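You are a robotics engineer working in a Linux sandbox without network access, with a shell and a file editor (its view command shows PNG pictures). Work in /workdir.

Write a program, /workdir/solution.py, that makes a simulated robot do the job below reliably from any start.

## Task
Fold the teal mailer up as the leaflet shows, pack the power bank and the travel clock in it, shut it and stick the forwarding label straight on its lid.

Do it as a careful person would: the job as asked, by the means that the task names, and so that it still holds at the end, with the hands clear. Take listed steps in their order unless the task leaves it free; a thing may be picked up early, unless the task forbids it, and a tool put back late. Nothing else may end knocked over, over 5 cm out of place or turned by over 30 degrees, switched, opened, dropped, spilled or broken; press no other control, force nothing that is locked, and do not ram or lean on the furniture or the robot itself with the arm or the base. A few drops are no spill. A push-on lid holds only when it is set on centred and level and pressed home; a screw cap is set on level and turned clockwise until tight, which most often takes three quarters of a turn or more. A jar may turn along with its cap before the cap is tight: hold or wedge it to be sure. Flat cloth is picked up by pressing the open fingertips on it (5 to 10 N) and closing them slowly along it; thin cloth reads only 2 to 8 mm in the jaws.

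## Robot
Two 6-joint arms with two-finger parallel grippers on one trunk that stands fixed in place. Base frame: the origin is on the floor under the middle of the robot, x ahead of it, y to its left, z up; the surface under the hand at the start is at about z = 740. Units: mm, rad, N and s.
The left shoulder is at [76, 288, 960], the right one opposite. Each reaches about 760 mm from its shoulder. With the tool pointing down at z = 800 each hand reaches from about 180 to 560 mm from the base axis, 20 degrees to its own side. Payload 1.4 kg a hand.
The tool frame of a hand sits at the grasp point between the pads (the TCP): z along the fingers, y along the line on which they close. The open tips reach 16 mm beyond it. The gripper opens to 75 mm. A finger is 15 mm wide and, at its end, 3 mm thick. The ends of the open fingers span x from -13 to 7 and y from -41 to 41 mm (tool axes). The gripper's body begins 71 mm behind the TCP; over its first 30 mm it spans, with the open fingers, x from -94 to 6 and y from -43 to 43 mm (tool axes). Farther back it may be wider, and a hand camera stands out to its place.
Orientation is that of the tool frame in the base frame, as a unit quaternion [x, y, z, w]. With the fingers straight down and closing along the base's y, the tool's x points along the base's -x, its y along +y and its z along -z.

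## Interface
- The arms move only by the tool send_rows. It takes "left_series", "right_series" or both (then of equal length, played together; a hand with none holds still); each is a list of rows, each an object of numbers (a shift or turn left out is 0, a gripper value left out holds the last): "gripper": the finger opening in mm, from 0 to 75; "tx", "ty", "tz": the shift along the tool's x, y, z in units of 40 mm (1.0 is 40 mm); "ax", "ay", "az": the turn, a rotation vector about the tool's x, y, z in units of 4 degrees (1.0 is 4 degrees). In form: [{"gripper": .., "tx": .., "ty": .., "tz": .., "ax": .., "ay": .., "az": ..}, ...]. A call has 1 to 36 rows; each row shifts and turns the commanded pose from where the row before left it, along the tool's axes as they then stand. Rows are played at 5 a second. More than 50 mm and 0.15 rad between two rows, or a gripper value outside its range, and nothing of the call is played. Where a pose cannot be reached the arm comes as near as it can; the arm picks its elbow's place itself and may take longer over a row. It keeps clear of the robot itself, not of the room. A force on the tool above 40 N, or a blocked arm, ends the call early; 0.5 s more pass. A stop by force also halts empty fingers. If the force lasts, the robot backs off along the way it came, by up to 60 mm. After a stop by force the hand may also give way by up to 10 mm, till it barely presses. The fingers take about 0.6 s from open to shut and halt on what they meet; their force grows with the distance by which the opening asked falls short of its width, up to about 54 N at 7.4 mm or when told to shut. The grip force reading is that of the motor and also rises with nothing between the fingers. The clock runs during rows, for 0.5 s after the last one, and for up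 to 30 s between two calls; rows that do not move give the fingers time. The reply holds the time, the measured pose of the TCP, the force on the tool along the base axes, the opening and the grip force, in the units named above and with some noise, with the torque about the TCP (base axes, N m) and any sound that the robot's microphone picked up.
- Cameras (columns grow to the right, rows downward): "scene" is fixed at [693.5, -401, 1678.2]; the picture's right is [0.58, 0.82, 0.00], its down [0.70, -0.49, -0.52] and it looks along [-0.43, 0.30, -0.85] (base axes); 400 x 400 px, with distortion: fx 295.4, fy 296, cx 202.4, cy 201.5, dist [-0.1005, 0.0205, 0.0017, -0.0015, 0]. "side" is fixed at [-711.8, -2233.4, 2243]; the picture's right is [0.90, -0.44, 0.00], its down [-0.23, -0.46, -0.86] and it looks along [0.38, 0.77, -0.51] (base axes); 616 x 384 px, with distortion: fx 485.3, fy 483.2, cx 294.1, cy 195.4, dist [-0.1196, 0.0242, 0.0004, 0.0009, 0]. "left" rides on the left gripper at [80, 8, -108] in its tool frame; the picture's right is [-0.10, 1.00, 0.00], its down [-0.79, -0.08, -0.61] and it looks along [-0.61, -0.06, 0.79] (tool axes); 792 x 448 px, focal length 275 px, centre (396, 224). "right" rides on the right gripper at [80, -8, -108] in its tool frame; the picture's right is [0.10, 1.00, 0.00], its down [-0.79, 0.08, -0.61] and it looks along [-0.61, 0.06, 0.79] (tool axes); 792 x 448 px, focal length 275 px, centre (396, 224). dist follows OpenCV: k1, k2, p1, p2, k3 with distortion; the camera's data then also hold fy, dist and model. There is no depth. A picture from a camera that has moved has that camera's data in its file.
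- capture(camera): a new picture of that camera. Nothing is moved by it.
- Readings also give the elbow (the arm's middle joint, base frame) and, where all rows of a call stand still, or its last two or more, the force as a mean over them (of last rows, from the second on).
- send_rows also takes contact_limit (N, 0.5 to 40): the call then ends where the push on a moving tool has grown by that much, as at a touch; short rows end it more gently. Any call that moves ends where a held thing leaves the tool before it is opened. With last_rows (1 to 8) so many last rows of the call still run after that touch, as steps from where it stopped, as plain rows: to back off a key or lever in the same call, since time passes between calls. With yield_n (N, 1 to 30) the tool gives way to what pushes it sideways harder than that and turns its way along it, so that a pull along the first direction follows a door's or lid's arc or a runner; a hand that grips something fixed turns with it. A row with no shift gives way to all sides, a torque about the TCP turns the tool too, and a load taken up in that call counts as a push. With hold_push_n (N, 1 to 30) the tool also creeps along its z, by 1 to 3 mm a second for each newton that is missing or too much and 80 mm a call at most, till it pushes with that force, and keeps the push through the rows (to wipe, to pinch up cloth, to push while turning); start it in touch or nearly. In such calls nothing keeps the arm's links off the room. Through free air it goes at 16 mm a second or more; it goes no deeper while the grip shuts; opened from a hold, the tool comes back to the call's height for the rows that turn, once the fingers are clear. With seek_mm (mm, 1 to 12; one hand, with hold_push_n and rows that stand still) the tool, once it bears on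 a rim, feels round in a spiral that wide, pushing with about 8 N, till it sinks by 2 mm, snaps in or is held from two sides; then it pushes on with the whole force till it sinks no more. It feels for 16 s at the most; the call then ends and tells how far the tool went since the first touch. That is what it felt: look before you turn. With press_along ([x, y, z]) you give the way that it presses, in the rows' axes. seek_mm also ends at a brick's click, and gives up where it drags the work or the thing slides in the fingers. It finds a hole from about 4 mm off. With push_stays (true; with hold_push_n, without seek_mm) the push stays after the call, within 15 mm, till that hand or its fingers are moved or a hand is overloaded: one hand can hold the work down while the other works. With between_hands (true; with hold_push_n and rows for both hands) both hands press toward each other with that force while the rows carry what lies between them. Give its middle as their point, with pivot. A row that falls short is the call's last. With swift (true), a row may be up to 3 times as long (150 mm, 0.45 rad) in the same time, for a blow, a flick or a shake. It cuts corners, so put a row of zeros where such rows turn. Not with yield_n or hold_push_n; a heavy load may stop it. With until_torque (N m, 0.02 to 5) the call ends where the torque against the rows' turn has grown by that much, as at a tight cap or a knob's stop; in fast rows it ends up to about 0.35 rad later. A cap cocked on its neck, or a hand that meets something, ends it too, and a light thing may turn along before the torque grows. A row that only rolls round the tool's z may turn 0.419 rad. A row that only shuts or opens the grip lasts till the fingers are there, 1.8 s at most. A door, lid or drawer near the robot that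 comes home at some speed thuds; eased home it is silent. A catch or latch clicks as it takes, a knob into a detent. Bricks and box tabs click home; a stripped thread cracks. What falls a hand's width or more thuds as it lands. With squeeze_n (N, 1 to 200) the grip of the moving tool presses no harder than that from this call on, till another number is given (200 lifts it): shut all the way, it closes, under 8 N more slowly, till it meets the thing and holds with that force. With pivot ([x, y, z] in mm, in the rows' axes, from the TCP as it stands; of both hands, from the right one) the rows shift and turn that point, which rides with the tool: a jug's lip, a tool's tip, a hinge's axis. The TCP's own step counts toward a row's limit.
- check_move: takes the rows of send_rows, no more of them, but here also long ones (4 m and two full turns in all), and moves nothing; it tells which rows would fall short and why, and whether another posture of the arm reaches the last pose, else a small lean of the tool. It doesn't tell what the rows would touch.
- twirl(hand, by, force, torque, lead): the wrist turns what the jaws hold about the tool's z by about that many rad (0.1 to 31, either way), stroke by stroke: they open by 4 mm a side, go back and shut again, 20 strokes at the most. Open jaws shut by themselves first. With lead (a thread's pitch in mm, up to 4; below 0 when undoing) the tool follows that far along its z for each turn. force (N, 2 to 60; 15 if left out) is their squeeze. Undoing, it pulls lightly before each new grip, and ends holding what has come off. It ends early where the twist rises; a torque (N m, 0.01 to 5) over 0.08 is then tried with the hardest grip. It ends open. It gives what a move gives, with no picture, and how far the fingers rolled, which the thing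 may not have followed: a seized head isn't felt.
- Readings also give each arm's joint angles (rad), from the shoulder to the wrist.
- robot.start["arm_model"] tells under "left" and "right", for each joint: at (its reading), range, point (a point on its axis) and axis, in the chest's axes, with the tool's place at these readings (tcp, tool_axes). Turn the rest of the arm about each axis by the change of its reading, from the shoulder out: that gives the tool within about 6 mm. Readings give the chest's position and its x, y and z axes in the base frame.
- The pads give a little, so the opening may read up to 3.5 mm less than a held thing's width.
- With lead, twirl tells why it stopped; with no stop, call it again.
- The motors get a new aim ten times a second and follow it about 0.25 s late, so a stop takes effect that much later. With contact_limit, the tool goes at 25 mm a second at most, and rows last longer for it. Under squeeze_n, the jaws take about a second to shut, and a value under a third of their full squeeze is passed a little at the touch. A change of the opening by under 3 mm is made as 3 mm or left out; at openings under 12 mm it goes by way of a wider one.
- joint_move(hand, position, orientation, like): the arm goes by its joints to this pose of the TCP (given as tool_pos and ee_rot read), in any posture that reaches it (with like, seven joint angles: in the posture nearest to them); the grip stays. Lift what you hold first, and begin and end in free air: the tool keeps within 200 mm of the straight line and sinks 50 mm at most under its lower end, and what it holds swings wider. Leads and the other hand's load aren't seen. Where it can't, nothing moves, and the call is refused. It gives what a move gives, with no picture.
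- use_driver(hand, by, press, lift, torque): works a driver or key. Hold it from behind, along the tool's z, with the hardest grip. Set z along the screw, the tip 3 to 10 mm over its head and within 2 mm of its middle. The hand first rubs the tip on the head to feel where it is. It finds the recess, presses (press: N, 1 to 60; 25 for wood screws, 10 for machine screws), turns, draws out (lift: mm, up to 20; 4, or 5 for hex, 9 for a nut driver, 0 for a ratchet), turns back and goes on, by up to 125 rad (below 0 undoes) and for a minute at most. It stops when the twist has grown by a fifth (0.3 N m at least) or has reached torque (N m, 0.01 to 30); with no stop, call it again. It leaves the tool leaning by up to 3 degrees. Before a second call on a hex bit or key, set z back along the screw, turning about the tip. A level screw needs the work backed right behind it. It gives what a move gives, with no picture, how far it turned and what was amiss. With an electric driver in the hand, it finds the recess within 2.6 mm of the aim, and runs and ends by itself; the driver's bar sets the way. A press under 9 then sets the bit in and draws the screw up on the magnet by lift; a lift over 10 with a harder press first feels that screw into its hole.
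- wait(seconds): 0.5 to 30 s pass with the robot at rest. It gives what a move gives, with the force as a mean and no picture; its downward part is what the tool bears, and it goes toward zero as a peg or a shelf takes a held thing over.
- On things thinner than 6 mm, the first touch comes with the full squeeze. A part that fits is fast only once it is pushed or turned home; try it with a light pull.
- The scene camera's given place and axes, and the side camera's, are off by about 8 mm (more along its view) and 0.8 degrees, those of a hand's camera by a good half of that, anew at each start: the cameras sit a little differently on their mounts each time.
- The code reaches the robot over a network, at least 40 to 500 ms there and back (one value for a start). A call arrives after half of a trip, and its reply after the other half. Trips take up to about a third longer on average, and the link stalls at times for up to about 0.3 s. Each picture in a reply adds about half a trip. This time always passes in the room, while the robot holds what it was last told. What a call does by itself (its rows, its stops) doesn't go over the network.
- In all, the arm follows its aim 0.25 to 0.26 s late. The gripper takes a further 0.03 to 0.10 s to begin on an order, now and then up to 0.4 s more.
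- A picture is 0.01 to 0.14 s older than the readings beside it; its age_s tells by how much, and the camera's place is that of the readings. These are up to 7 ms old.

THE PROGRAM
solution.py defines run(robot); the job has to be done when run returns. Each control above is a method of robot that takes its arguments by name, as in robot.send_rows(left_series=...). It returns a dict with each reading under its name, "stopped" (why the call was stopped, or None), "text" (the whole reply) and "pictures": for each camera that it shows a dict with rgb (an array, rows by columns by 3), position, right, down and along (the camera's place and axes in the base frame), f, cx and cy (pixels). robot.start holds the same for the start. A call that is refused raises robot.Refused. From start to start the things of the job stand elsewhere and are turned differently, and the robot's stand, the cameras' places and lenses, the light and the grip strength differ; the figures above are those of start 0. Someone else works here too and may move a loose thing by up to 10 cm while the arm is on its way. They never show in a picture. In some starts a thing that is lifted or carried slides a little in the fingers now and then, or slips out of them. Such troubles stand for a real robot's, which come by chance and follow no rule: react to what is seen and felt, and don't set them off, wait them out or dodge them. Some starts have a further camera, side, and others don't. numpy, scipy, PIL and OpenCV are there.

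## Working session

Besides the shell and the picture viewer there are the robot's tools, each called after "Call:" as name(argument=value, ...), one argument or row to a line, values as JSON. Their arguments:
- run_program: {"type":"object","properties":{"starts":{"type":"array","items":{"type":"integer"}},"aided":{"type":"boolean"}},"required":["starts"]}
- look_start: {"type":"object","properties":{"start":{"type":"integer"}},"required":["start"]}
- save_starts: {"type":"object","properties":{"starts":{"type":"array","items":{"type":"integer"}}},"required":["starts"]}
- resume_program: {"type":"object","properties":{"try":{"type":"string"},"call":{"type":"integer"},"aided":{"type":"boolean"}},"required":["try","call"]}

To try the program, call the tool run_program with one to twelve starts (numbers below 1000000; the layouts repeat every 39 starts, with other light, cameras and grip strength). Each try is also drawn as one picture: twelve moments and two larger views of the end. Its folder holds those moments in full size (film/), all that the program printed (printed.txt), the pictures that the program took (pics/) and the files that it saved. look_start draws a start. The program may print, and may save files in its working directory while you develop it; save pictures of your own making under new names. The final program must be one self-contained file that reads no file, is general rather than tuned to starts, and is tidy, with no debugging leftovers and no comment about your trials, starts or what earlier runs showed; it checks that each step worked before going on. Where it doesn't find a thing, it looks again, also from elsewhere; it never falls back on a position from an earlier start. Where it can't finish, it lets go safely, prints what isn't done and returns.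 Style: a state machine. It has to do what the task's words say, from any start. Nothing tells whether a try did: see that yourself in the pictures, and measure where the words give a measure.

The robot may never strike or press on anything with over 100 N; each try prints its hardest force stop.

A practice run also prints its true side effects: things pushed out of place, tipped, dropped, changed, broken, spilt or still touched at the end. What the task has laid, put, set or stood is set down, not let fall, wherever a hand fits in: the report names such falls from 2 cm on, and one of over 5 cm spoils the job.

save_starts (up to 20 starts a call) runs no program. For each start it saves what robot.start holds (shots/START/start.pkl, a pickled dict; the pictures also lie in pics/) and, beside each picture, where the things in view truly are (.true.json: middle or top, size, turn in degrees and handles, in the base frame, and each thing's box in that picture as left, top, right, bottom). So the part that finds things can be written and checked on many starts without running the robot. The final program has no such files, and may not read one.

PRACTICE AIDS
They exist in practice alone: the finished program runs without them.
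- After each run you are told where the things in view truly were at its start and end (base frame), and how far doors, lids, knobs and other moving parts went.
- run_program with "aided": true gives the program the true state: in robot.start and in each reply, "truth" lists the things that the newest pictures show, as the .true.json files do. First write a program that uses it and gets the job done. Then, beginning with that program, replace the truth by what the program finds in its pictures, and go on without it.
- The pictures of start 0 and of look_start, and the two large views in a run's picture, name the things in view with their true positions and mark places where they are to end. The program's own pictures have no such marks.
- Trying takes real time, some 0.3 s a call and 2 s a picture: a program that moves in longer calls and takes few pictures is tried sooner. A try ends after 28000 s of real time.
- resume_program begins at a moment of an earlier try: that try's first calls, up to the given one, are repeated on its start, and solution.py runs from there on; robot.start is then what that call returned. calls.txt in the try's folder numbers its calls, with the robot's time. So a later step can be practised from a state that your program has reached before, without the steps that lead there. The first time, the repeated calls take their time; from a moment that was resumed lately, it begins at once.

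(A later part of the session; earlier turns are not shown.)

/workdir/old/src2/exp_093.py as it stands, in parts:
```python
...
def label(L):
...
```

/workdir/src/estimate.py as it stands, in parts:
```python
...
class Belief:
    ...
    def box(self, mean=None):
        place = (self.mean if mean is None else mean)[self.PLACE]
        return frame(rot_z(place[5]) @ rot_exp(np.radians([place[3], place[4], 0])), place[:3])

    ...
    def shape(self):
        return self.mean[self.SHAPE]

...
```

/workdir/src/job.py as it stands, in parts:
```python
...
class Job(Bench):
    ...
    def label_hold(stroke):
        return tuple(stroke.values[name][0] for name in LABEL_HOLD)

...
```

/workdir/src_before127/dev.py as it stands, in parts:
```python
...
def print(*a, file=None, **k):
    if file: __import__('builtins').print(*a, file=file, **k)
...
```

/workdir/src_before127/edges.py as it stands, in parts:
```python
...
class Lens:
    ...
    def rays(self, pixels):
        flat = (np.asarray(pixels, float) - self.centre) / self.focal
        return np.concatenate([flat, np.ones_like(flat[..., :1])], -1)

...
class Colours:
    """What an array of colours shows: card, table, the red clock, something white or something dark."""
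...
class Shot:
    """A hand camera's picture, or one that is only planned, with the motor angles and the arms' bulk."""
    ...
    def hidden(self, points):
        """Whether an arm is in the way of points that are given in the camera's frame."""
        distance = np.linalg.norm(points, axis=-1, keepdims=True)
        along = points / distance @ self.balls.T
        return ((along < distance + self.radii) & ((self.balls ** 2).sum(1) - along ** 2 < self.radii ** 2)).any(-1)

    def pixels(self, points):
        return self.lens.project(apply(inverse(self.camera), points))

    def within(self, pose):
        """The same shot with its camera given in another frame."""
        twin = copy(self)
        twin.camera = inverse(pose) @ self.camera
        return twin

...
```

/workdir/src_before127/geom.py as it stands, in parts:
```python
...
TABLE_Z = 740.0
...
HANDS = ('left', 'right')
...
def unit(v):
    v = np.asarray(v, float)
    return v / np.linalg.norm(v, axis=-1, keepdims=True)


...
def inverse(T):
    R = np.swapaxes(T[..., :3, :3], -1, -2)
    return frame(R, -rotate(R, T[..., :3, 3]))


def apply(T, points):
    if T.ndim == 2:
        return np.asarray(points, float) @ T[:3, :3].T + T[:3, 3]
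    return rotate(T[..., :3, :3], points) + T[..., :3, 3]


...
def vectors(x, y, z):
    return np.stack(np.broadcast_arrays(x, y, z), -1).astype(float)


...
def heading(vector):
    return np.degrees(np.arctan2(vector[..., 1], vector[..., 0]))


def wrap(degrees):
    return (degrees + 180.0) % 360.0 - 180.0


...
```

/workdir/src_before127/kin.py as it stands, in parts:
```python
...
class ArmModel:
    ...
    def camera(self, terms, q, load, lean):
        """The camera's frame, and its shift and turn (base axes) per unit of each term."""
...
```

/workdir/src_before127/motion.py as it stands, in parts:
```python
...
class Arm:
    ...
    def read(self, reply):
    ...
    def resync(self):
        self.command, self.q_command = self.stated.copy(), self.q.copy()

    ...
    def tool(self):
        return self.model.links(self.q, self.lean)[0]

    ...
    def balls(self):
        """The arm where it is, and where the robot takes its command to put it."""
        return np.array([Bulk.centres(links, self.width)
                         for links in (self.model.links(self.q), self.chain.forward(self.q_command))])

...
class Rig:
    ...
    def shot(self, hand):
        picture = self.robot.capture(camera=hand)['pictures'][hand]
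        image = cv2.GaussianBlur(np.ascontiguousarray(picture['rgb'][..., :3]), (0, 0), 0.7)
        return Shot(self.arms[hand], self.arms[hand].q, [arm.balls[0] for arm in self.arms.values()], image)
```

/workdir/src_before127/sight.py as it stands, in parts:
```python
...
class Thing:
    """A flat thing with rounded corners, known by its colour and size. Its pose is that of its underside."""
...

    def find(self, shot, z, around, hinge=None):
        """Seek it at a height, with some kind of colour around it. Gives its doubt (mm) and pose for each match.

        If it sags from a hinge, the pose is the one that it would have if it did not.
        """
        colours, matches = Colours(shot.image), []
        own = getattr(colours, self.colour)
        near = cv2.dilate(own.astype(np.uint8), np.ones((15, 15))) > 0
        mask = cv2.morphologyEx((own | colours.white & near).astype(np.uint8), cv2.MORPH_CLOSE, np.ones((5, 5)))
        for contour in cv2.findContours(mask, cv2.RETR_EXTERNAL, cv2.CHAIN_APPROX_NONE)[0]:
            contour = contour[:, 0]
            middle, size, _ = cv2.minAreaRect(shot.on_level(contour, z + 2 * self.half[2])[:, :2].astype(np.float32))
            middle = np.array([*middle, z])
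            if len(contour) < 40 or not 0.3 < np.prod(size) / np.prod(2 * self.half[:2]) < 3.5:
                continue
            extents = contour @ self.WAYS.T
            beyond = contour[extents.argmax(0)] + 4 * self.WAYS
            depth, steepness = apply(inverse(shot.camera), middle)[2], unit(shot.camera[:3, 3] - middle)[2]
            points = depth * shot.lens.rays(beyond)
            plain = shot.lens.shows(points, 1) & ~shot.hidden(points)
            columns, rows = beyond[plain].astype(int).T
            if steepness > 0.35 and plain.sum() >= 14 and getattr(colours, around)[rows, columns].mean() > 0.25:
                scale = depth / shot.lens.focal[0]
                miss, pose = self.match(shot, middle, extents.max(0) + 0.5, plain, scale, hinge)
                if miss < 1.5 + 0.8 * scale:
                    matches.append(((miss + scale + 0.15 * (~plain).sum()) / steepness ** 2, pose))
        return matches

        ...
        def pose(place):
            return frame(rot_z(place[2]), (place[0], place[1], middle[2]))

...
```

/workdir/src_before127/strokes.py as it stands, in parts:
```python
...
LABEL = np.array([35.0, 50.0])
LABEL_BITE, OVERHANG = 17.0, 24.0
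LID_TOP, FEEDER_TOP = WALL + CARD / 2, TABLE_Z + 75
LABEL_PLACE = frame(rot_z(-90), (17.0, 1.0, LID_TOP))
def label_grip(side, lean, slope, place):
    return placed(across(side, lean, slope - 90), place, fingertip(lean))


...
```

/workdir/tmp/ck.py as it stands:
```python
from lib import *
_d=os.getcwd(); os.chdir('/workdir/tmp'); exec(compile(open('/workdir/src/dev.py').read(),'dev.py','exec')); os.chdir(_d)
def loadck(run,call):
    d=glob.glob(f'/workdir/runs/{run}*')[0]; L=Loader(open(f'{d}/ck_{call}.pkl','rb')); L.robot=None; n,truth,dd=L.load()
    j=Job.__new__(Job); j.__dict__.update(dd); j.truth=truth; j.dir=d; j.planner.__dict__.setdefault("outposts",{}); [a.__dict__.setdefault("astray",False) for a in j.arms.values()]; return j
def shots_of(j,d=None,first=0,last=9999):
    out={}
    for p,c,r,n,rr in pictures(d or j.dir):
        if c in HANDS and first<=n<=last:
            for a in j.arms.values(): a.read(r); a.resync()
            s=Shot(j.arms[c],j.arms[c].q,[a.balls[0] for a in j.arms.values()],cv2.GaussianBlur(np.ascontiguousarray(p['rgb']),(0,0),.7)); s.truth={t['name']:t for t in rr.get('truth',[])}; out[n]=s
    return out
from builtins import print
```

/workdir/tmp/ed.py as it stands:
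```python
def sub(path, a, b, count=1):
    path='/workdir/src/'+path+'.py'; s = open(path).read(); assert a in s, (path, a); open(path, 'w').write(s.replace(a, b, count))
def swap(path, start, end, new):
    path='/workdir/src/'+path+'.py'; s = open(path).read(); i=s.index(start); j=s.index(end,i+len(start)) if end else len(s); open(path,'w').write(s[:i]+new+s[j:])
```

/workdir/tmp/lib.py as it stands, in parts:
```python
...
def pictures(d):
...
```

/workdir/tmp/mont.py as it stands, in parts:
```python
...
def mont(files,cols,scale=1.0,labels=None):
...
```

View /workdir/runs/127_start155/film.png

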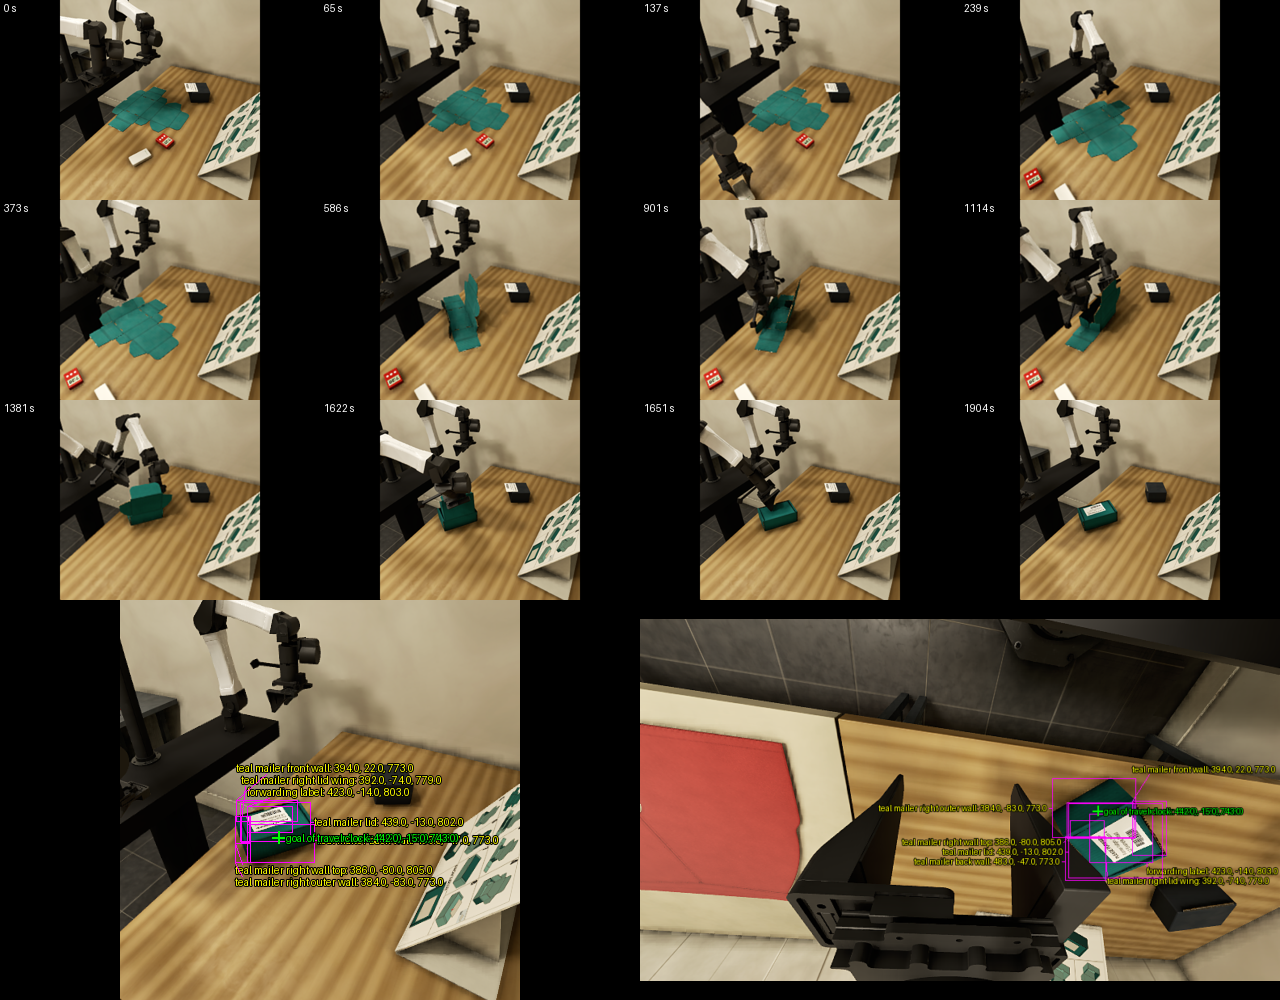

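```bash
cd /workdir; for s in 135 155 161; do echo "## $s"; sed -n '/== PEEL_LABEL/,$p' runs/127_start$s/dev.txt | grep -v "  look" | cut -c1-150; done; for s in 130 137; do echo "## $s"; grep -B12 -A14 "not in the fingers" runs/127_start$s/dev.txt | grep -v "  look"| cut -c1-150; done; grep -n "LABEL\|label\|def dab\|PIN\|DABS" src/strokes.py src/repertoire.py src/model.py | head -50
```

```text
## 135
799 == PEEL_LABEL cpu 208 clock 1756
803   spot forwarding label NO [293.0, 383.0, 815.0] -120.0
805   spot forwarding label NO [293.0, 383.0, 815.0] -120.0
807   spot forwarding label NO [293.0, 383.0, 815.0] -120.0
809   spot forwarding label NO [293.0, 383.0, 815.0] -120.0
811   spot forwarding label NO [293.0, 383.0, 815.0] -120.0
814   spot forwarding label NO [293.0, 383.0, 815.0] -120.0
817   spot forwarding label NO [293.0, 383.0, 815.0] -120.0
820   spot forwarding label NO [293.0, 383.0, 815.0] -120.0
822   spot forwarding label NO [293.0, 383.0, 815.0] -120.0
825   spot forwarding label NO [293.0, 383.0, 815.0] -120.0
827   spot forwarding label NO [293.0, 383.0, 815.0] -120.0
827 XX the forwarding label was not found peel_label:2913 seek:2500
828   spy at trouble [435.0, 21.0, 741.0] -131.0 0 b=91 f=89 tuck=88 wL=90 [-180.  -344.7   74. ] 11.0
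828 == RECOVER cpu 210 clock 1850
841 == PEEL_LABEL cpu 214 clock 1872
845   spot forwarding label NO [293.0, 383.0, 815.0] -120.0
847   spot forwarding label [302.2 374.6] 148 [293.0, 383.0, 815.0] -120.0
864 == LAY_LABEL cpu 216 clock 1925
864  stroke l slope=25 side=1 lean=-10 along=42 m=13
875   label true [  8.1  15.  125. ] 5.0
878   spot forwarding label NO [300.0, 332.0, 854.0] 80.0
878 XX the label is not to be seen in the fingers lay_label:2954
879   spy at trouble [435.0, 21.0, 741.0] -131.0 0 b=91 lid=92 wL=90 wR=91 [-146.1 -305.9  113. ] 31.0
879 == RECOVER cpu 218 clock 1957
889 == LAY_LABEL cpu 220 clock 1982
889  stroke l slope=25 side=1 lean=-10 along=42 m=13
900   label [-3.9 -3. ] -0.1 true [  7.3  13.  123. ] 6.0
905  stroke r x=17 y=13 facing=330 lean=45 m=20
905  take r x=17 y=13 facing=330 lean=45 m=20
914 == PRESS_LABEL cpu 223 clock 2039
917  stroke r x=17 y=-23 facing=210 lean=15 m=18
917  take r x=17 y=-23 facing=210 lean=15 m=18
925  stroke r x=-23 y=-23 facing=210 lean=30 m=18
925  take r x=-23 y=-23 facing=210 lean=30 m=18
933  stroke r x=57 y=-23 facing=0 lean=15 m=17
933  take r x=57 y=-23 facing=0 lean=15 m=17
941  stroke r x=57 y=25 facing=0 lean=15 m=15
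941  take r x=57 y=25 facing=0 lean=15 m=15
949  stroke r x=-23 y=25 facing=210 lean=30 m=17
949  take r x=-23 y=25 facing=210 lean=30 m=17
957 == FINISH cpu 226 clock 2119
959   label [ 5.7 -3.6] 0.4 true [13.7 -6.6 63. ] 0.0
960 end cpu 227 clock 2129
## 155
813 == PEEL_LABEL cpu 171 clock 1670
817   spot forwarding label [611.2 286.7] -154 [617.0, 310.0, 815.0] -62.0
834 == LAY_LABEL cpu 173 clock 1716
834  stroke l slope=25 side=-1 lean=0 along=-42 m=15
845   label true [ 21.7  14.4 125. ] -6.0
847   spot forwarding label NO [586.0, 252.0, 831.0] -121.0
847 XX the label is not to be seen in the fingers lay_label:2954
848   spy at trouble [440.0, -13.0, 741.0] -128.0 0 b=91 lid=91 tuck=88 wR=90 [-298.7  -48.1   90. ] 7.0
848 == RECOVER cpu 174 clock 1743
858 == LAY_LABEL cpu 176 clock 1768
858  stroke l slope=25 side=-1 lean=0 along=-42 m=14
865   label [-7.3  5.2] -3.6 true [ 21.5  13.  126. ] -6.0
870  stroke r x=17 y=13 facing=240 lean=15 m=18
870  take r x=17 y=13 facing=240 lean=15 m=18
876 == PRESS_LABEL cpu 178 clock 1815
879  stroke r x=17 y=-23 facing=0 lean=15 m=14
879  take r x=17 y=-23 facing=0 lean=15 m=14
886  stroke r x=-23 y=-23 facing=210 lean=15 m=16
886  take r x=-23 y=-23 facing=210 lean=15 m=16
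894  stroke r x=57 y=-23 facing=180 lean=15 m=27
894  take r x=57 y=-23 facing=180 lean=15 m=27
902  stroke r x=57 y=25 facing=150 lean=15 m=16
902  take r x=57 y=25 facing=150 lean=15 m=16
909  stroke r x=-23 y=25 facing=240 lean=15 m=14
909  take r x=-23 y=25 facing=240 lean=15 m=14
917 == FINISH cpu 182 clock 1891
919   label [11.3 -2.8] 3.1 true [ 10.6 -12.   62. ] 3.0
920 end cpu 182 clock 1904
## 161
672 == PEEL_LABEL cpu 175 clock 1446
676   spot forwarding label [385.8 425.6] 164 [374.0, 431.0, 815.0] -105.0
694 == LAY_LABEL cpu 179 clock 1499
694  stroke l slope=30 side=1 lean=10 along=-42 m=15
702   label true [ 16.   10.4 119. ] -3.0
705   spot forwarding label NO [348.0, 458.0, 891.0] 99.0
705 XX the label is not to be seen in the fingers lay_label:2954
706   spy at trouble [417.0, 12.0, 741.0] -129.0 0 b=91 lid=92 wL=90 wR=92 [-303.2 -334.3  150. ] 48.0
706 == RECOVER cpu 181 clock 1529
716 == LAY_LABEL cpu 183 clock 1553
716  stroke l slope=30 side=1 lean=10 along=-42 m=15
720   label [-5.9 -3.4] 0.6 true [ 14.5   9.1 118. ] -3.0
722  stroke r x=17 y=13 facing=240 lean=15 m=24
722  take r x=17 y=13 facing=240 lean=15 m=24
730 == PRESS_LABEL cpu 185 clock 1594
733  stroke r x=17 y=-23 facing=180 lean=15 m=16
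733  take r x=17 y=-23 facing=180 lean=15 m=16
741  stroke r x=-23 y=-23 facing=210 lean=30 m=25
741  take r x=-23 y=-23 facing=210 lean=30 m=25
750  stroke r x=57 y=-23 facing=0 lean=15 m=17
750  take r x=57 y=-23 facing=0 lean=15 m=17
757  stroke r x=57 y=25 facing=180 lean=15 m=23
757  take r x=57 y=25 facing=180 lean=15 m=23
764  stroke r x=-23 y=25 facing=210 lean=30 m=24
764  take r x=-23 y=25 facing=210 lean=30 m=24
772 == FINISH cpu 188 clock 1672
774   label [ 5.3 -0.1] 2.9 true [15.8 -5.2 63. ] 3.0
775 end cpu 189 clock 1686
## 130
   !! 473 heard: click, click
476 == ROLL_SIDES cpu 138 clock 1046
477 == ROLL_SIDES cpu 138 clock 1046
477 == PACK cpu 138 clock 1046
477  stroke r facing=-1 lean=35 tilt=10 skew=0 along=0 m=12
477  grasp r facing=1 tilt=0 skew=0 along=0 lean=35 m=18
479   spot power bank [ 484.9 -429. ] 64 [481.0, -428.0, 748.0] -115.0
483   spot power bank [ 484.9 -428.7] 64 [481.0, -428.0, 748.0] -115.0
   !! 488 stopped in row 6 (right hand): the held thing left the tool; the commanded pose is now the measured one
495 XX the power bank is not in the fingers pack:2826 set_down:2767 check_load:2764
496   spy at trouble [414.0, 63.0, 741.0] -90.0 0 b=89 f=90 
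496 == RECOVER cpu 146 clock 1090
510 == PACK cpu 148 clock 1112
512  stroke r facing=-1 lean=35 tilt=10 skew=0 along=0 m=12
512  grasp r facing=1 tilt=0 skew=0 along=0 lean=35 m=18
514   spot power bank [ 518.7 -392.4] 55 [515.0, -389.0, 748.0] -124.0
519   spot power bank [ 517.3 -390.8] 55 [515.0, -389.0, 748.0] -124.0
535   inside power bank 166 [-23.6  15.4  17. ]
535 == PACK cpu 153 clock 1165
## 137
   !! 534 heard: click, click
537 == ROLL_SIDES cpu 179 clock 1230
538 == ROLL_SIDES cpu 179 clock 1230
538 == PACK cpu 179 clock 1230
538  stroke r facing=-1 lean=35 tilt=10 skew=0 along=0 m=11
538  grasp r facing=-1 tilt=0 skew=0 along=0 lean=35 m=19
540   spot power bank [ 399.8 -461.5] -117 [411.0, -463.0, 748.0] 63.0
543   spot power bank [ 399.4 -461.5] -117 [411.0, -463.0, 748.0] 63.0
   !! 548 stopped in row 6 (right hand): the held thing left the tool; the commanded pose is now the measured one
555 XX the power bank is not in the fingers pack:2826 set_down:2767 check_load:2764
556   spy at trouble [457.0, 23.0, 741.0] -102.0 0 b=89 f=90 
556 == RECOVER cpu 184 clock 1271
570 == PACK cpu 186 clock 1294
572  stroke r facing=-1 lean=35 tilt=10 skew=0 along=0 m=12
572  grasp r facing=-1 tilt=0 skew=0 along=0 lean=35 m=18
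574   spot power bank [ 444.2 -432.1] -115 [456.0, -433.0, 748.0] 66.0
579   spot power bank [ 444.2 -431.8] -114 [456.0, -433.0, 748.0] 66.0
595   inside power bank 172 [-19.1  14.2  17. ]
595 == PACK cpu 192 clock 1351
src/strokes.py:347:LABEL = np.array([35.0, 50.0])
src/strokes.py:348:LABEL_BITE, OVERHANG = 17.0, 24.0
src/strokes.py:350:LABEL_PLACE = frame(rot_z(-90), (17.0, 1.0, LID_TOP))
src/strokes.py:353:def label_grip(side, lean, slope, place):
src/strokes.py:358:    """The fingers bend the label's overhang up between them and peel it off; edge is the feeder's, x pointing off it."""
src/strokes.py:361:            poses = edge @ label_grip(side, lean, slopes, vectors(out * cos(slopes), along, out * sin(slopes) + up))
src/strokes.py:364:        depths, gaps = np.minimum(OVERHANG * cos(bends) - 11, OVERHANG - LABEL_BITE), 2 * OVERHANG * sin(bends)
src/strokes.py:369:            'peel': leg(steep, OVERHANG - LABEL_BITE, 0.0, pull=np.array([3, 5, 6])),
src/strokes.py:375:    """A hand lays the label on the lid, its drooping far corner first, and draws its finger out from under it."""
src/strokes.py:378:        place = vectors(LABEL[0] - LABEL_BITE + out - 0.9 * slack, along - 0.44 * np.sign(along) * slack, heights)
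src/strokes.py:379:        return Leg(LABEL_PLACE @ label_grip(side, lean, slope, place), opening, shape, fingertip(lean), BLANK.names)
src/repertoire.py:62:LABEL_HOLD = 'side', 'lean', 'along'
src/repertoire.py:63:LABEL_GRIP = dict(side=BOTH, lean=range(-60, 61, 10), slope=(25, 35, 45, 55, 62, 68, 73), along=(42, -42))
src/repertoire.py:64:PIN, *DABS = ([Family(press_stroke(BLANK.names, WALL), x=[LABEL_PLACE[0, 3] + x], y=[LABEL_PLACE[1, 3] + y], facing=ROUND, lean=(0, 15, 30, 45))]
```

```bash
cd /workdir/tmp; export OMP_NUM_THREADS=1; cat > lb1.py <<'E'
from ck import *
from mont import mont
ims=[];names=[]
for run,ck,a,b in (('127_start135',799,803,807),('127_start135',841,845,847),('127_start135',864,866,876)):
    j=loadck(run,ck); S=shots_of(j,first=a,last=b)
    for n,s in S.items():
        im=s.image[...,::-1].copy(); ims.append(im); names.append(f'{run[-3:]} {n}')
        if n<860:
            for p in s.pixels(apply(j.label.pose,j.label.rings[0])): cv2.circle(im,tuple(int(v) for v in p),2,(0,0,255),-1)
            print(n,s.camera[:3,3],unit(s.camera[:3,3]-j.label.pose[:3,3]))
cv2.imwrite('a.png',mont(ims,3,.62,names))
E
python3 lb1.py; sed -n 345,383p ../src/strokes.py; grep -n "class Colours" -A32 ../src/edges.py
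```

```text
803 [ 300.1  378.9 1030.2] [-0.  0.  1.]
805 [ 299.7  460.8 1034.5] [-0.   0.4  0.9]
807 [ 333.   216.5 1033.3] [ 0.1 -0.6  0.8]
845 [ 291.5  383.3 1054.2] [-0.  0.  1.]
847 [ 323.   436.8 1001.6] [0.1 0.3 0.9]


LABEL = np.array([35.0, 50.0])
LABEL_BITE, OVERHANG = 17.0, 24.0
LID_TOP, FEEDER_TOP = WALL + CARD / 2, TABLE_Z + 75
LABEL_PLACE = frame(rot_z(-90), (17.0, 1.0, LID_TOP))


def label_grip(side, lean, slope, place):
    return placed(across(side, lean, slope - 90), place, fingertip(lean))


def peel_stroke(edge):
    """The fingers bend the label's overhang up between them and peel it off; edge is the feeder's, x pointing off it."""
    def build(shape, side, lean, slope, along):
        def leg(slopes, out, opening, up=0.0, pull=0.0):
            poses = edge @ label_grip(side, lean, slopes, vectors(out * cos(slopes), along, out * sin(slopes) + up))
            return Leg(poses, opening, shape, fingertip(lean), press=pull, way=edge[:3, :3] @ vectors(cos(70), 0, sin(70)))
        bends, steep = slope * np.array([1, 0.8, 0.55, 0]), np.maximum(slope, [40, 55, 55])
        depths, gaps = np.minimum(OVERHANG * cos(bends) - 11, OVERHANG - LABEL_BITE), 2 * OVERHANG * sin(bends)
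        return 0.15 * np.abs(slope - 25) + 0.12 * np.abs(lean), {
            'near': leg(slope, np.array([70, 36]), gaps[..., :1] + 22),
            'in': leg(slope, depths[..., :1], gaps[..., :1] + 22),
            'shut': leg(slope, depths, gaps),
            'peel': leg(steep, OVERHANG - LABEL_BITE, 0.0, pull=np.array([3, 5, 6])),
            'lift': leg(steep[..., -1:], np.array([17, 24, 34, 42]), 0.0, np.array([11, 30, 47, 65]), np.array([5, 4, 2, 0]))}
    return build


def lay_stroke(shape, side, lean, slope, along):
    """A hand lays the label on the lid, its drooping far corner first, and draws its finger out from under it."""
    def leg(heights, opening, out=0.0):
        slack = np.minimum(heights, 50) ** 2 / 170 * (opening == 0)
        place = vectors(LABEL[0] - LABEL_BITE + out - 0.9 * slack, along - 0.44 * np.sign(along) * slack, heights)
        return Leg(LABEL_PLACE @ label_grip(side, lean, slope, place), opening, shape, fingertip(lean), BLANK.names)
    return 0.3 * (slope - 20), {
        'near': leg(np.array([90, 72]), 0.0),
        'down': leg(np.array([58, 46, 34, 20, 5.5]), 0.0),
        'out': leg(np.array([7, 7, 12, 45]), 10.0, np.array([2, 20, 45, 60]))}
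26:class Colours:
27-    """What an array of colours shows: card, table, the red clock, something white or something dark."""
28-
29-    def __init__(self, rgb):
30-        r, g, b = np.moveaxis(rgb.astype(np.float32), -1, 0)
31-        self.tint, self.bright = g - r, np.maximum(r, g)
32-        self.teal, warm = self.tint / (g + r + 20), (r - b) / (r + b + 40)
33-        self.card = self.teal > 0.17
34-        self.red = (self.teal < -0.3) & (r > 50)
35-        self.table = (warm > 0.18) & (self.bright > 55) & ~self.red
36-        self.white = (warm < 0.16) & (np.abs(self.teal) < 0.1) & (self.bright > 105)
37-        self.dark = (self.bright < 100) & ~self.card & ~self.table & ~self.red
38-
39-
40-def sample(image, pixels):
41-    """Values of an image at a two-dimensional array of pixels."""
42-    pixels = np.clip(pixels, -1e4, 1e4).astype(np.float32)
43-    return cv2.remap(image, pixels[..., 0], pixels[..., 1], cv2.INTER_LINEAR, borderMode=cv2.BORDER_REPLICATE)
44-
45-
46-def peaks(strength, offsets):
47-    """Place and height of each row's highest peak, to a fraction of a step."""
48-    rows = np.arange(len(strength))
49-    k = np.clip(strength.argmax(1), 1, strength.shape[1] - 2)
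50-    a, b, c = strength[rows, k - 1], strength[rows, k], strength[rows, k + 1]
51-    shift = np.clip(0.5 * (a - c) / np.minimum(a - 2 * b + c, -1e-6), -1, 1)
52-    return offsets[k] + shift * (offsets[1] - offsets[0]), b
53-
54-
55-def fingertip_pixels(images):
56-    """The two open fingertips in a hand's pictures: the only things that stay dark in all of them."""
57-    parts = [image[140:260, 270:522] for image in images]
58-    liveliness = np.percentile([2.0 * part.max(-1) - part.min(-1) for part in parts], 70, axis=0)
```

View /workdir/tmp/a.png

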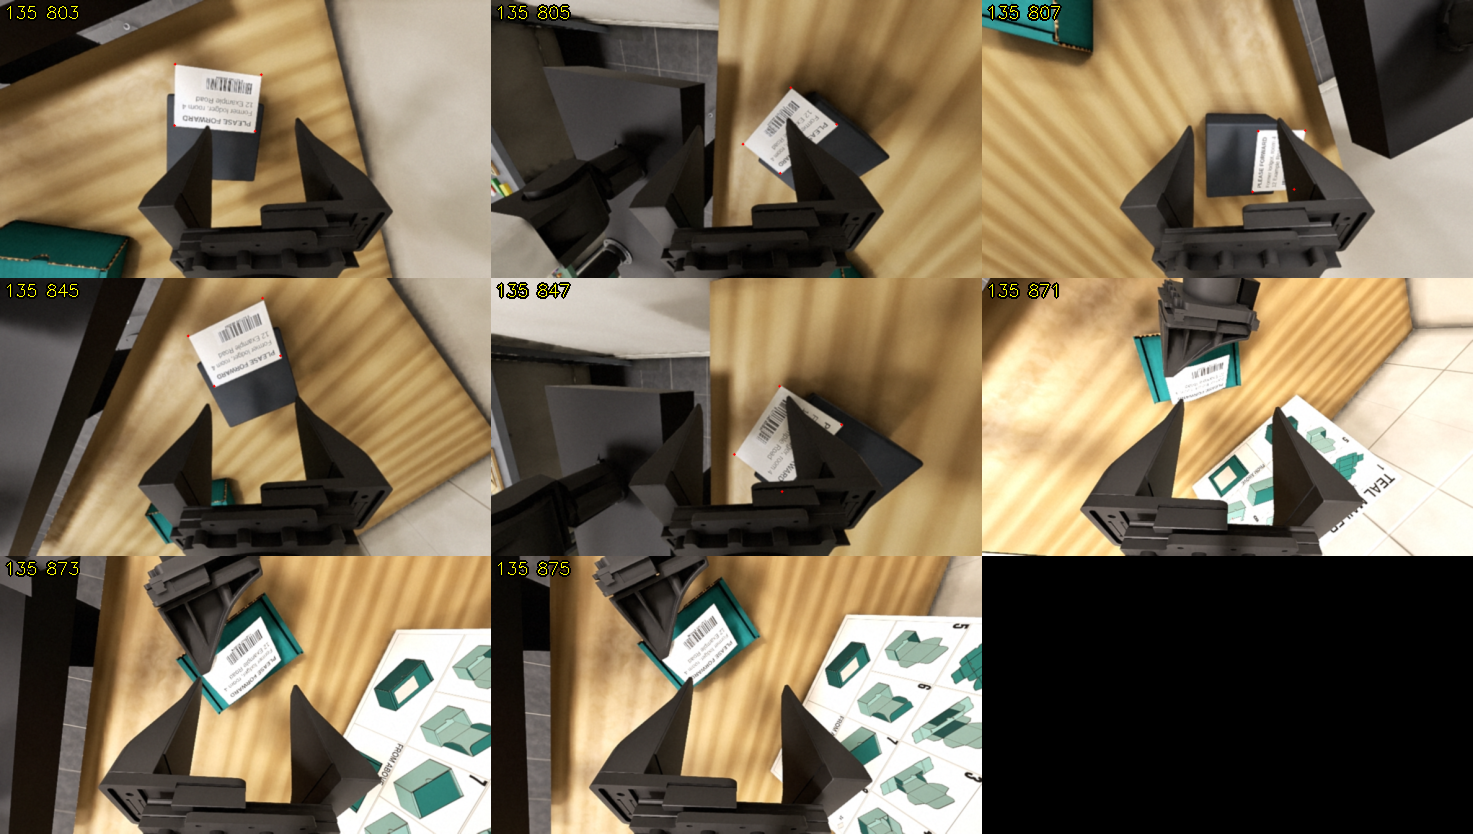

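```bash
cd /workdir/tmp; export OMP_NUM_THREADS=1; cat > lb2.py <<'E'
from ck import *
from mont import mont
ims=[];names=[]
_m=Thing.match
def match(s,*a):
    r=_m(s,*a); print('     match plain',a[3].sum(),'miss %.2f bar %.2f'%(r[0],1.5+.8*a[4]),r[1][:2,3],round(heading(r[1][:3,0]),1)); return r
Thing.match=match
def held(j):
    g=j.loads['left'].stroke; side,lean,along=j.label_hold(g); tip=vectors(LABEL[0]-LABEL_BITE,along,0)
    return j.arms['left'].tool@inverse(label_grip(side,lean,0,tip)),.75*tip
for run,ck,a,b in (('127_start135',799,803,803),('127_start135',841,845,845),('127_start135',864,866,876),('127_start155',834,836,846),('127_start161',694,696,703)):
    j=loadck(run,ck); S=shots_of(j,first=a,last=b)
    for n,s in S.items():
        im=s.image[...,::-1].copy(); print(run,n)
        C=Colours(s.image); im[C.white]=(im[C.white]*.5+(127,0,127))
        if 'left' in j.loads:
            pose,hinge=held(j); j.label.find(s.within(pose),0,'card',hinge)
            for p in s.pixels(apply(pose,j.label.rings[0])): cv2.circle(im,tuple(int(v) for v in p),2,(0,0,255),-1)
            c=s.pixels(pose[:3,3])
        else: j.label.find(s,FEEDER_TOP,'dark'); c=s.pixels(j.label.pose[:3,3])
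        px=np.moveaxis(np.indices(im.shape[:2])[::-1],0,-1); H=s.hidden(200*s.lens.rays(px)); im[H]=im[H]*.7+(0,60,0)
        ims.append(cv2.getRectSubPix(im,(300,240),tuple(map(float,c)))); names.append(f'{run[-3:]} {n}')
cv2.imwrite('a.png',mont(ims,4,1.2,names))
E
python3 lb2.py; sed -n 58,103p ../src/edges.py
```

```text
127_start135 803
     match plain 17 miss 21.56 bar 2.01 [182.3 344.8] 16.4
127_start135 845
     match plain 24 miss 53.56 bar 2.38 [182.4  39.3] -3.3
     match plain 24 miss 24.62 bar 2.15 [146.6 200.6] 173.6
127_start135 871
127_start135 873
     match plain 18 miss 5.20 bar 2.13 [1.1 7.7] 1.6
127_start135 875
127_start155 841
127_start155 843
     match plain 22 miss 2.99 bar 2.21 [-3.2  4. ] -0.8
127_start155 845
     match plain 22 miss 2.70 bar 2.13 [-2.6  4.6] -0.1
127_start161 698
127_start161 700
127_start161 702
    liveliness = np.percentile([2.0 * part.max(-1) - part.min(-1) for part in parts], 70, axis=0)
    image = cv2.resize(liveliness.astype(np.float32), None, fx=4, fy=4, interpolation=cv2.INTER_LINEAR)
    tips = []
    for start in (0, 504):
        half = image[:, start:start + 504]
        dark, bright = np.percentile(half[-60:], 10), np.median(half[:160])
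        count, labels, stats, _ = cv2.connectedComponentsWithStats((half < (dark + bright) / 2).astype(np.uint8))
        if count < 2:
            return None
        rows, columns = np.nonzero(labels == 1 + stats[1:, cv2.CC_STAT_AREA].argmax())
        cap = rows < rows.min() + 8
        tips.append(((columns[cap].mean() + start + 0.5) / 4 + 269.5, rows.min() / 4 + 139.5))
    return np.array(tips)


class Shot:
    """A hand camera's picture, or one that is only planned, with the motor angles and the arms' bulk."""

    def __init__(self, arm, q, balls, image=None):
        self.hand, self.lens, self.q, self.load, self.lean = arm.hand, arm.lens, q, arm.model.load(q), arm.lean
        self.camera = arm.model.camera(arm.model.terms, q, self.load, self.lean)[0]
        self.image = image
        balls = np.reshape(apply(inverse(self.camera), balls), (-1, 3))
        radii = np.resize(Bulk.RADII, len(balls)) + 2
        ahead = (balls[:, 2] > 0) & (np.linalg.norm(balls, axis=1) > radii + 15)
        self.balls, self.radii = balls[ahead], radii[ahead]

    def hidden(self, points):
        """Whether an arm is in the way of points that are given in the camera's frame."""
        distance = np.linalg.norm(points, axis=-1, keepdims=True)
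        along = points / distance @ self.balls.T
        return ((along < distance + self.radii) & ((self.balls ** 2).sum(1) - along ** 2 < self.radii ** 2)).any(-1)

    def pixels(self, points):
        return self.lens.project(apply(inverse(self.camera), points))

    def within(self, pose):
        """The same shot with its camera given in another frame."""
        twin = copy(self)
        twin.camera = inverse(pose) @ self.camera
        return twin

    def on_level(self, pixels, z):
        """Where the rays through pixels meet a height."""
        rays = self.lens.rays(pixels) @ self.camera[:3, :3].T
        return self.camera[:3, 3] + rays * (z - self.camera[2, 3]) / np.minimum(rays[..., 2:], -0.02)
```

View /workdir/tmp/a.png

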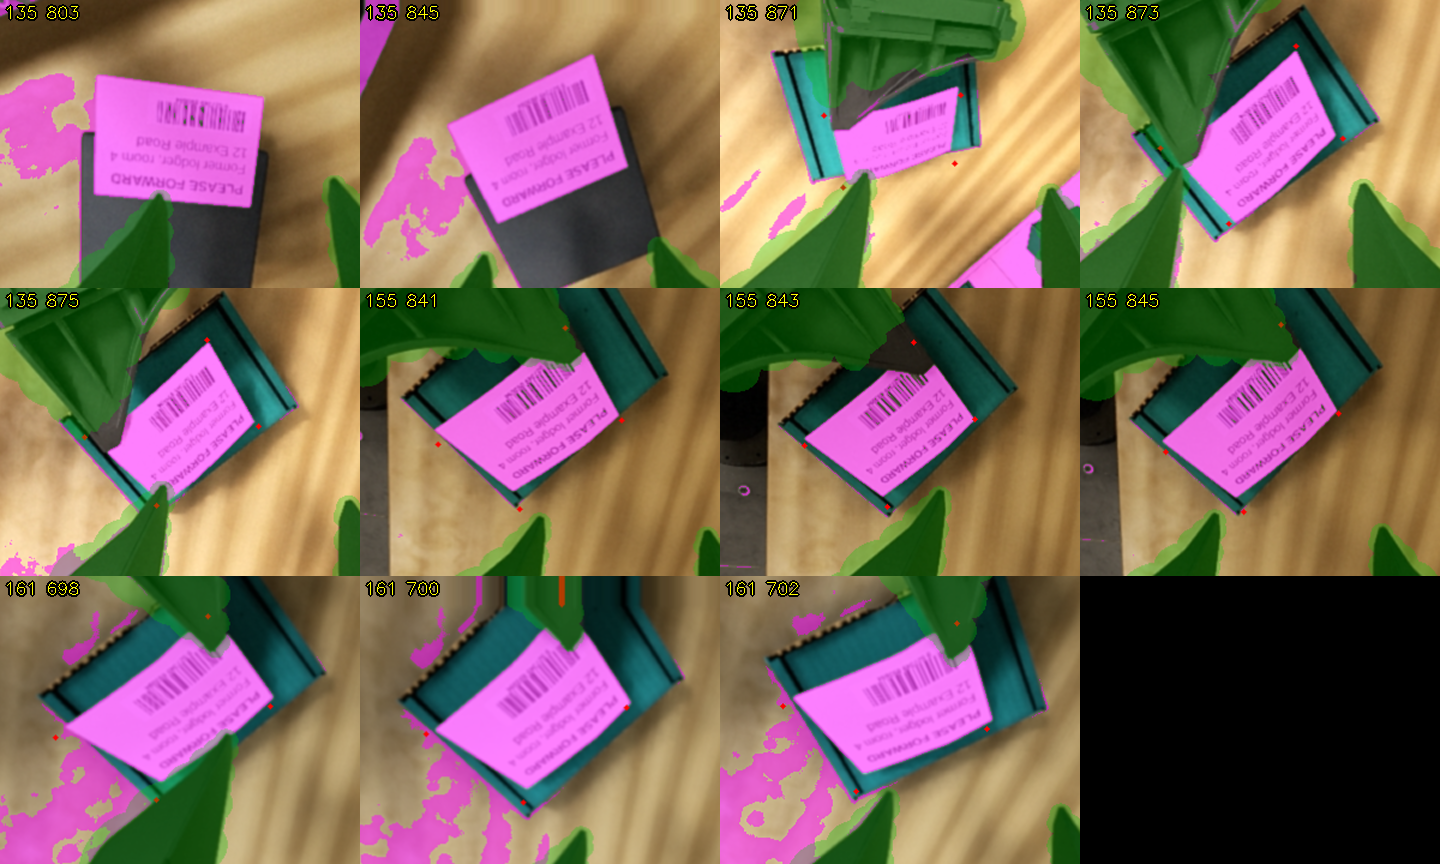

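```bash
cd /workdir/tmp; export OMP_NUM_THREADS=1; cp ../src/sight.py sight_old.py; python3 - <<'E'
from ed import *
sub('edges',"self.teal, warm = self.tint / (g + r + 20), (r - b) / (r + b + 40)","self.teal, self.warm = self.tint / (g + r + 20), (r - b) / (r + b + 40)")
sub('edges',"(warm > 0.18)","(self.warm > 0.18)")
sub('edges',"(warm < 0.16)","(self.warm < 0.16)")
swap('sight',"    def find(self, shot","            middle, size, _ = cv2.minAreaRect",'''    def patches(self, colours):
        """The outlines of patches of its colour, with any white on them. Glare pales the table, so purer whites are tried too."""
        for warmth in (0.16, 0.11, 0.06):
            white = cv2.morphologyEx((colours.white & (colours.warm < warmth)).astype(np.uint8), cv2.MORPH_OPEN, np.ones((3, 3)))
            mask = white if self.colour == 'white' else getattr(colours, self.colour).astype(np.uint8)
            mask = cv2.morphologyEx(mask | white & cv2.dilate(mask, np.ones((15, 15))), cv2.MORPH_CLOSE, np.ones((5, 5)))
            yield from (contour[:, 0] for contour in cv2.findContours(mask, cv2.RETR_EXTERNAL, cv2.CHAIN_APPROX_NONE)[0])

    def find(self, shot, z, around, hinge=None):
        """Seek it at a height, with some kind of colour around it. Gives its doubt (mm) and pose for each match, the best first.

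        If it sags from a hinge, the pose is the one that it would have if it did not.
        """
        colours, matches = Colours(shot.image), []
        for contour in self.patches(colours):
''')
sub('sight',"""                    matches.append(((miss + scale + 0.15 * (~plain).sum()) / steepness ** 2, pose))
        return matches""","""                    matches.append(((miss + scale + 0.15 * (~plain).sum()) / steepness ** 2, pose))
        return sorted(matches, key=lambda match: match[0])""")
E
python3 lb2.py | grep -v "miss [0-9][0-9]"
cat > lb3.py <<'E'
from ck import *
import re,time
ns=dict(globals()); exec(open('sight_old.py').read(),ns); OldT=ns['Thing']
def held(j):
    g=j.loads['left'].stroke; side,lean,along=j.label_hold(g); tip=vectors(LABEL[0]-LABEL_BITE,along,0)
    return j.arms['left'].tool@inverse(label_grip(side,lean,0,tip)),.75*tip
def both(t,*a,near=None):
    out=[]
    for f in (OldT.find,Thing.find):
        m=sorted([m for m in f(t,*a) if near is None or np.linalg.norm(m[1][:3,3])<50],key=lambda m:m[0]); out.append(m[0] if m else None)
    return out
def show(m): return 'NO' if m is None else f'{m[0]:.1f} {m[1][:2,3]} {wrap(2*heading(m[1][:3,0]))/2:.1f}'
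tot=Counter()
for d in sorted(glob.glob(f'/workdir/runs/{sys.argv[1]}_start*')):
    if not os.path.isdir(d): continue
    run=d.split('/')[-1]; lines=open(d+'/dev.txt').read().split('\n'); ck=0; want=[]
    for l in lines:
        w=l.split()
        if len(w)>2 and w[1]=='==': ck=int(w[0]); st=w[2]
        elif len(w)>2 and w[1]=='spot': want.append((ck,int(w[0]),w[2]))
        elif len(w)>2 and w[1]=='label': want.append((ck,int(w[0]),st))
        elif len(w)>2 and w[1]=='thing' and w[2]=='power': want+=[(int(w[0]),n,k) for n in range(2,8) for k in ('power','travel','forwarding')]
    P={n:(p,c,r,rr) for p,c,r,n,rr in pictures(d) if c in HANDS and n in {w[1] for w in want}}; last=None
    for ck,n,k in want:
        if n not in P: continue
        if ck!=last: j=loadck(run,ck); last=ck
        p,c,r,rr=P[n]
        for a in j.arms.values(): a.read(r); a.resync()
        s=Shot(j.arms[c],j.arms[c].q,[a.balls[0] for a in j.arms.values()],cv2.GaussianBlur(np.ascontiguousarray(p['rgb']),(0,0),.7))
        if k=='LAY_LABEL': pose,h=held(j); o,w=both(j.label,s.within(pose),0,'card',h,near=1)
        elif k=='FINISH': o,w=both(j.label,s.within(j.belief.box()@LABEL_PLACE),0,'card',near=1)
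        elif k=='forwarding': o,w=both(j.label,s,FEEDER_TOP,'dark')
        else: o,w=both(j.items[k=='travel'],s,TABLE_Z,'table')
        tot[k,o is not None,w is not None]+=1
        if (o is None)!=(w is None) or o and (np.linalg.norm(o[1][:2,3]-w[1][:2,3])>2.5 or abs(wrap(2*(heading(o[1][:3,0])-heading(w[1][:3,0]))))>3): print(run[-3:],n,k,show(o),'->',show(w),flush=True)
print(sorted(tot.items()))
E
(timeout 500 python3 lb3.py 127 > f1.txt 2>&1 & timeout 500 python3 lb3.py 126 > f2.txt 2>&1; wait); cat f1.txt f2.txt
```

```text
127_start135 803
     match plain 24 miss 0.46 bar 2.10 [303.1 371.7] 147.9
     match plain 24 miss 0.41 bar 2.10 [303.5 371.5] 148.0
127_start135 845
     match plain 24 miss 0.56 bar 2.15 [303.6 372. ] -32.2
     match plain 24 miss 0.50 bar 2.15 [304.1 371.7] 147.9
127_start135 871
     match plain 14 miss 0.20 bar 2.26 [-0.9 -2.7] -0.4
     match plain 14 miss 0.28 bar 2.26 [-0.5 -2.3] 0.1
127_start135 873
     match plain 18 miss 0.36 bar 2.13 [-5.2 -5.5] -1.8
     match plain 18 miss 0.35 bar 2.13 [-5.3 -5.1] -1.6
     match plain 18 miss 0.35 bar 2.13 [-5.4 -4.9] -1.3
127_start135 875
127_start155 841
     match plain 22 miss 2.34 bar 2.12 [-4.6  3.8] -7.3
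     match plain 22 miss 2.32 bar 2.12 [-5.1  3.6] -7.5
     match plain 23 miss 3.25 bar 2.12 [-5.   4.1] -6.3
127_start155 843
     match plain 22 miss 2.84 bar 2.21 [-3.7  3.8] -1.9
     match plain 22 miss 2.84 bar 2.21 [-3.7  3.8] -1.9
     match plain 24 miss 6.48 bar 2.21 [-14.7  14.7] -9.4
127_start155 845
     match plain 22 miss 2.38 bar 2.13 [-5.8  4. ] -6.3
     match plain 22 miss 2.44 bar 2.13 [-5.8  4. ] -6.3
     match plain 24 miss 5.23 bar 2.13 [-5.1 46.7] 4.4
127_start161 698
     match plain 17 miss 1.62 bar 2.08 [-2.5 -1.1] 3.3
     match plain 17 miss 1.44 bar 2.08 [-3.1 -1.3] 3.3
127_start161 700
     match plain 21 miss 2.11 bar 2.10 [-5.5 -0.2] 2.9
     match plain 21 miss 2.11 bar 2.10 [-5.5 -0.2] 2.9
127_start161 702
     match plain 21 miss 1.75 bar 2.07 [-4.4 -1.5] 0.5
     match plain 21 miss 1.75 bar 2.07 [-4.4 -1.5] 0.5
Traceback (most recent call last):
  File "/workdir/tmp/lb3.py", line 26, in <module>
    if ck!=last: j=loadck(run,ck); last=ck
                   ~~~~~~^^^^^^^^
  File "/workdir/tmp/ck.py", line 4, in loadck
    d=glob.glob(f'/workdir/runs/{run}*')[0]; L=Loader(open(f'{d}/ck_{call}.pkl','rb')); L.robot=None; n,truth,dd=L.load()
                                                      ~~~~^^^^^^^^^^^^^^^^^^^^^^^^^^^
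FileNotFoundError: [Errno 2] No such file or directory: '/workdir/runs/127_start130/ck_9.pkl'
Traceback (most recent call last):
  File "/workdir/tmp/lb3.py", line 26, in <module>
    if ck!=last: j=loadck(run,ck); last=ck
                   ~~~~~~^^^^^^^^
  File "/workdir/tmp/ck.py", line 4, in loadck
    d=glob.glob(f'/workdir/runs/{run}*')[0]; L=Loader(open(f'{d}/ck_{call}.pkl','rb')); L.robot=None; n,truth,dd=L.load()
                                                      ~~~~^^^^^^^^^^^^^^^^^^^^^^^^^^^
FileNotFoundError: [Errno 2] No such file or directory: '/workdir/runs/126_start102/ck_9.pkl'
```

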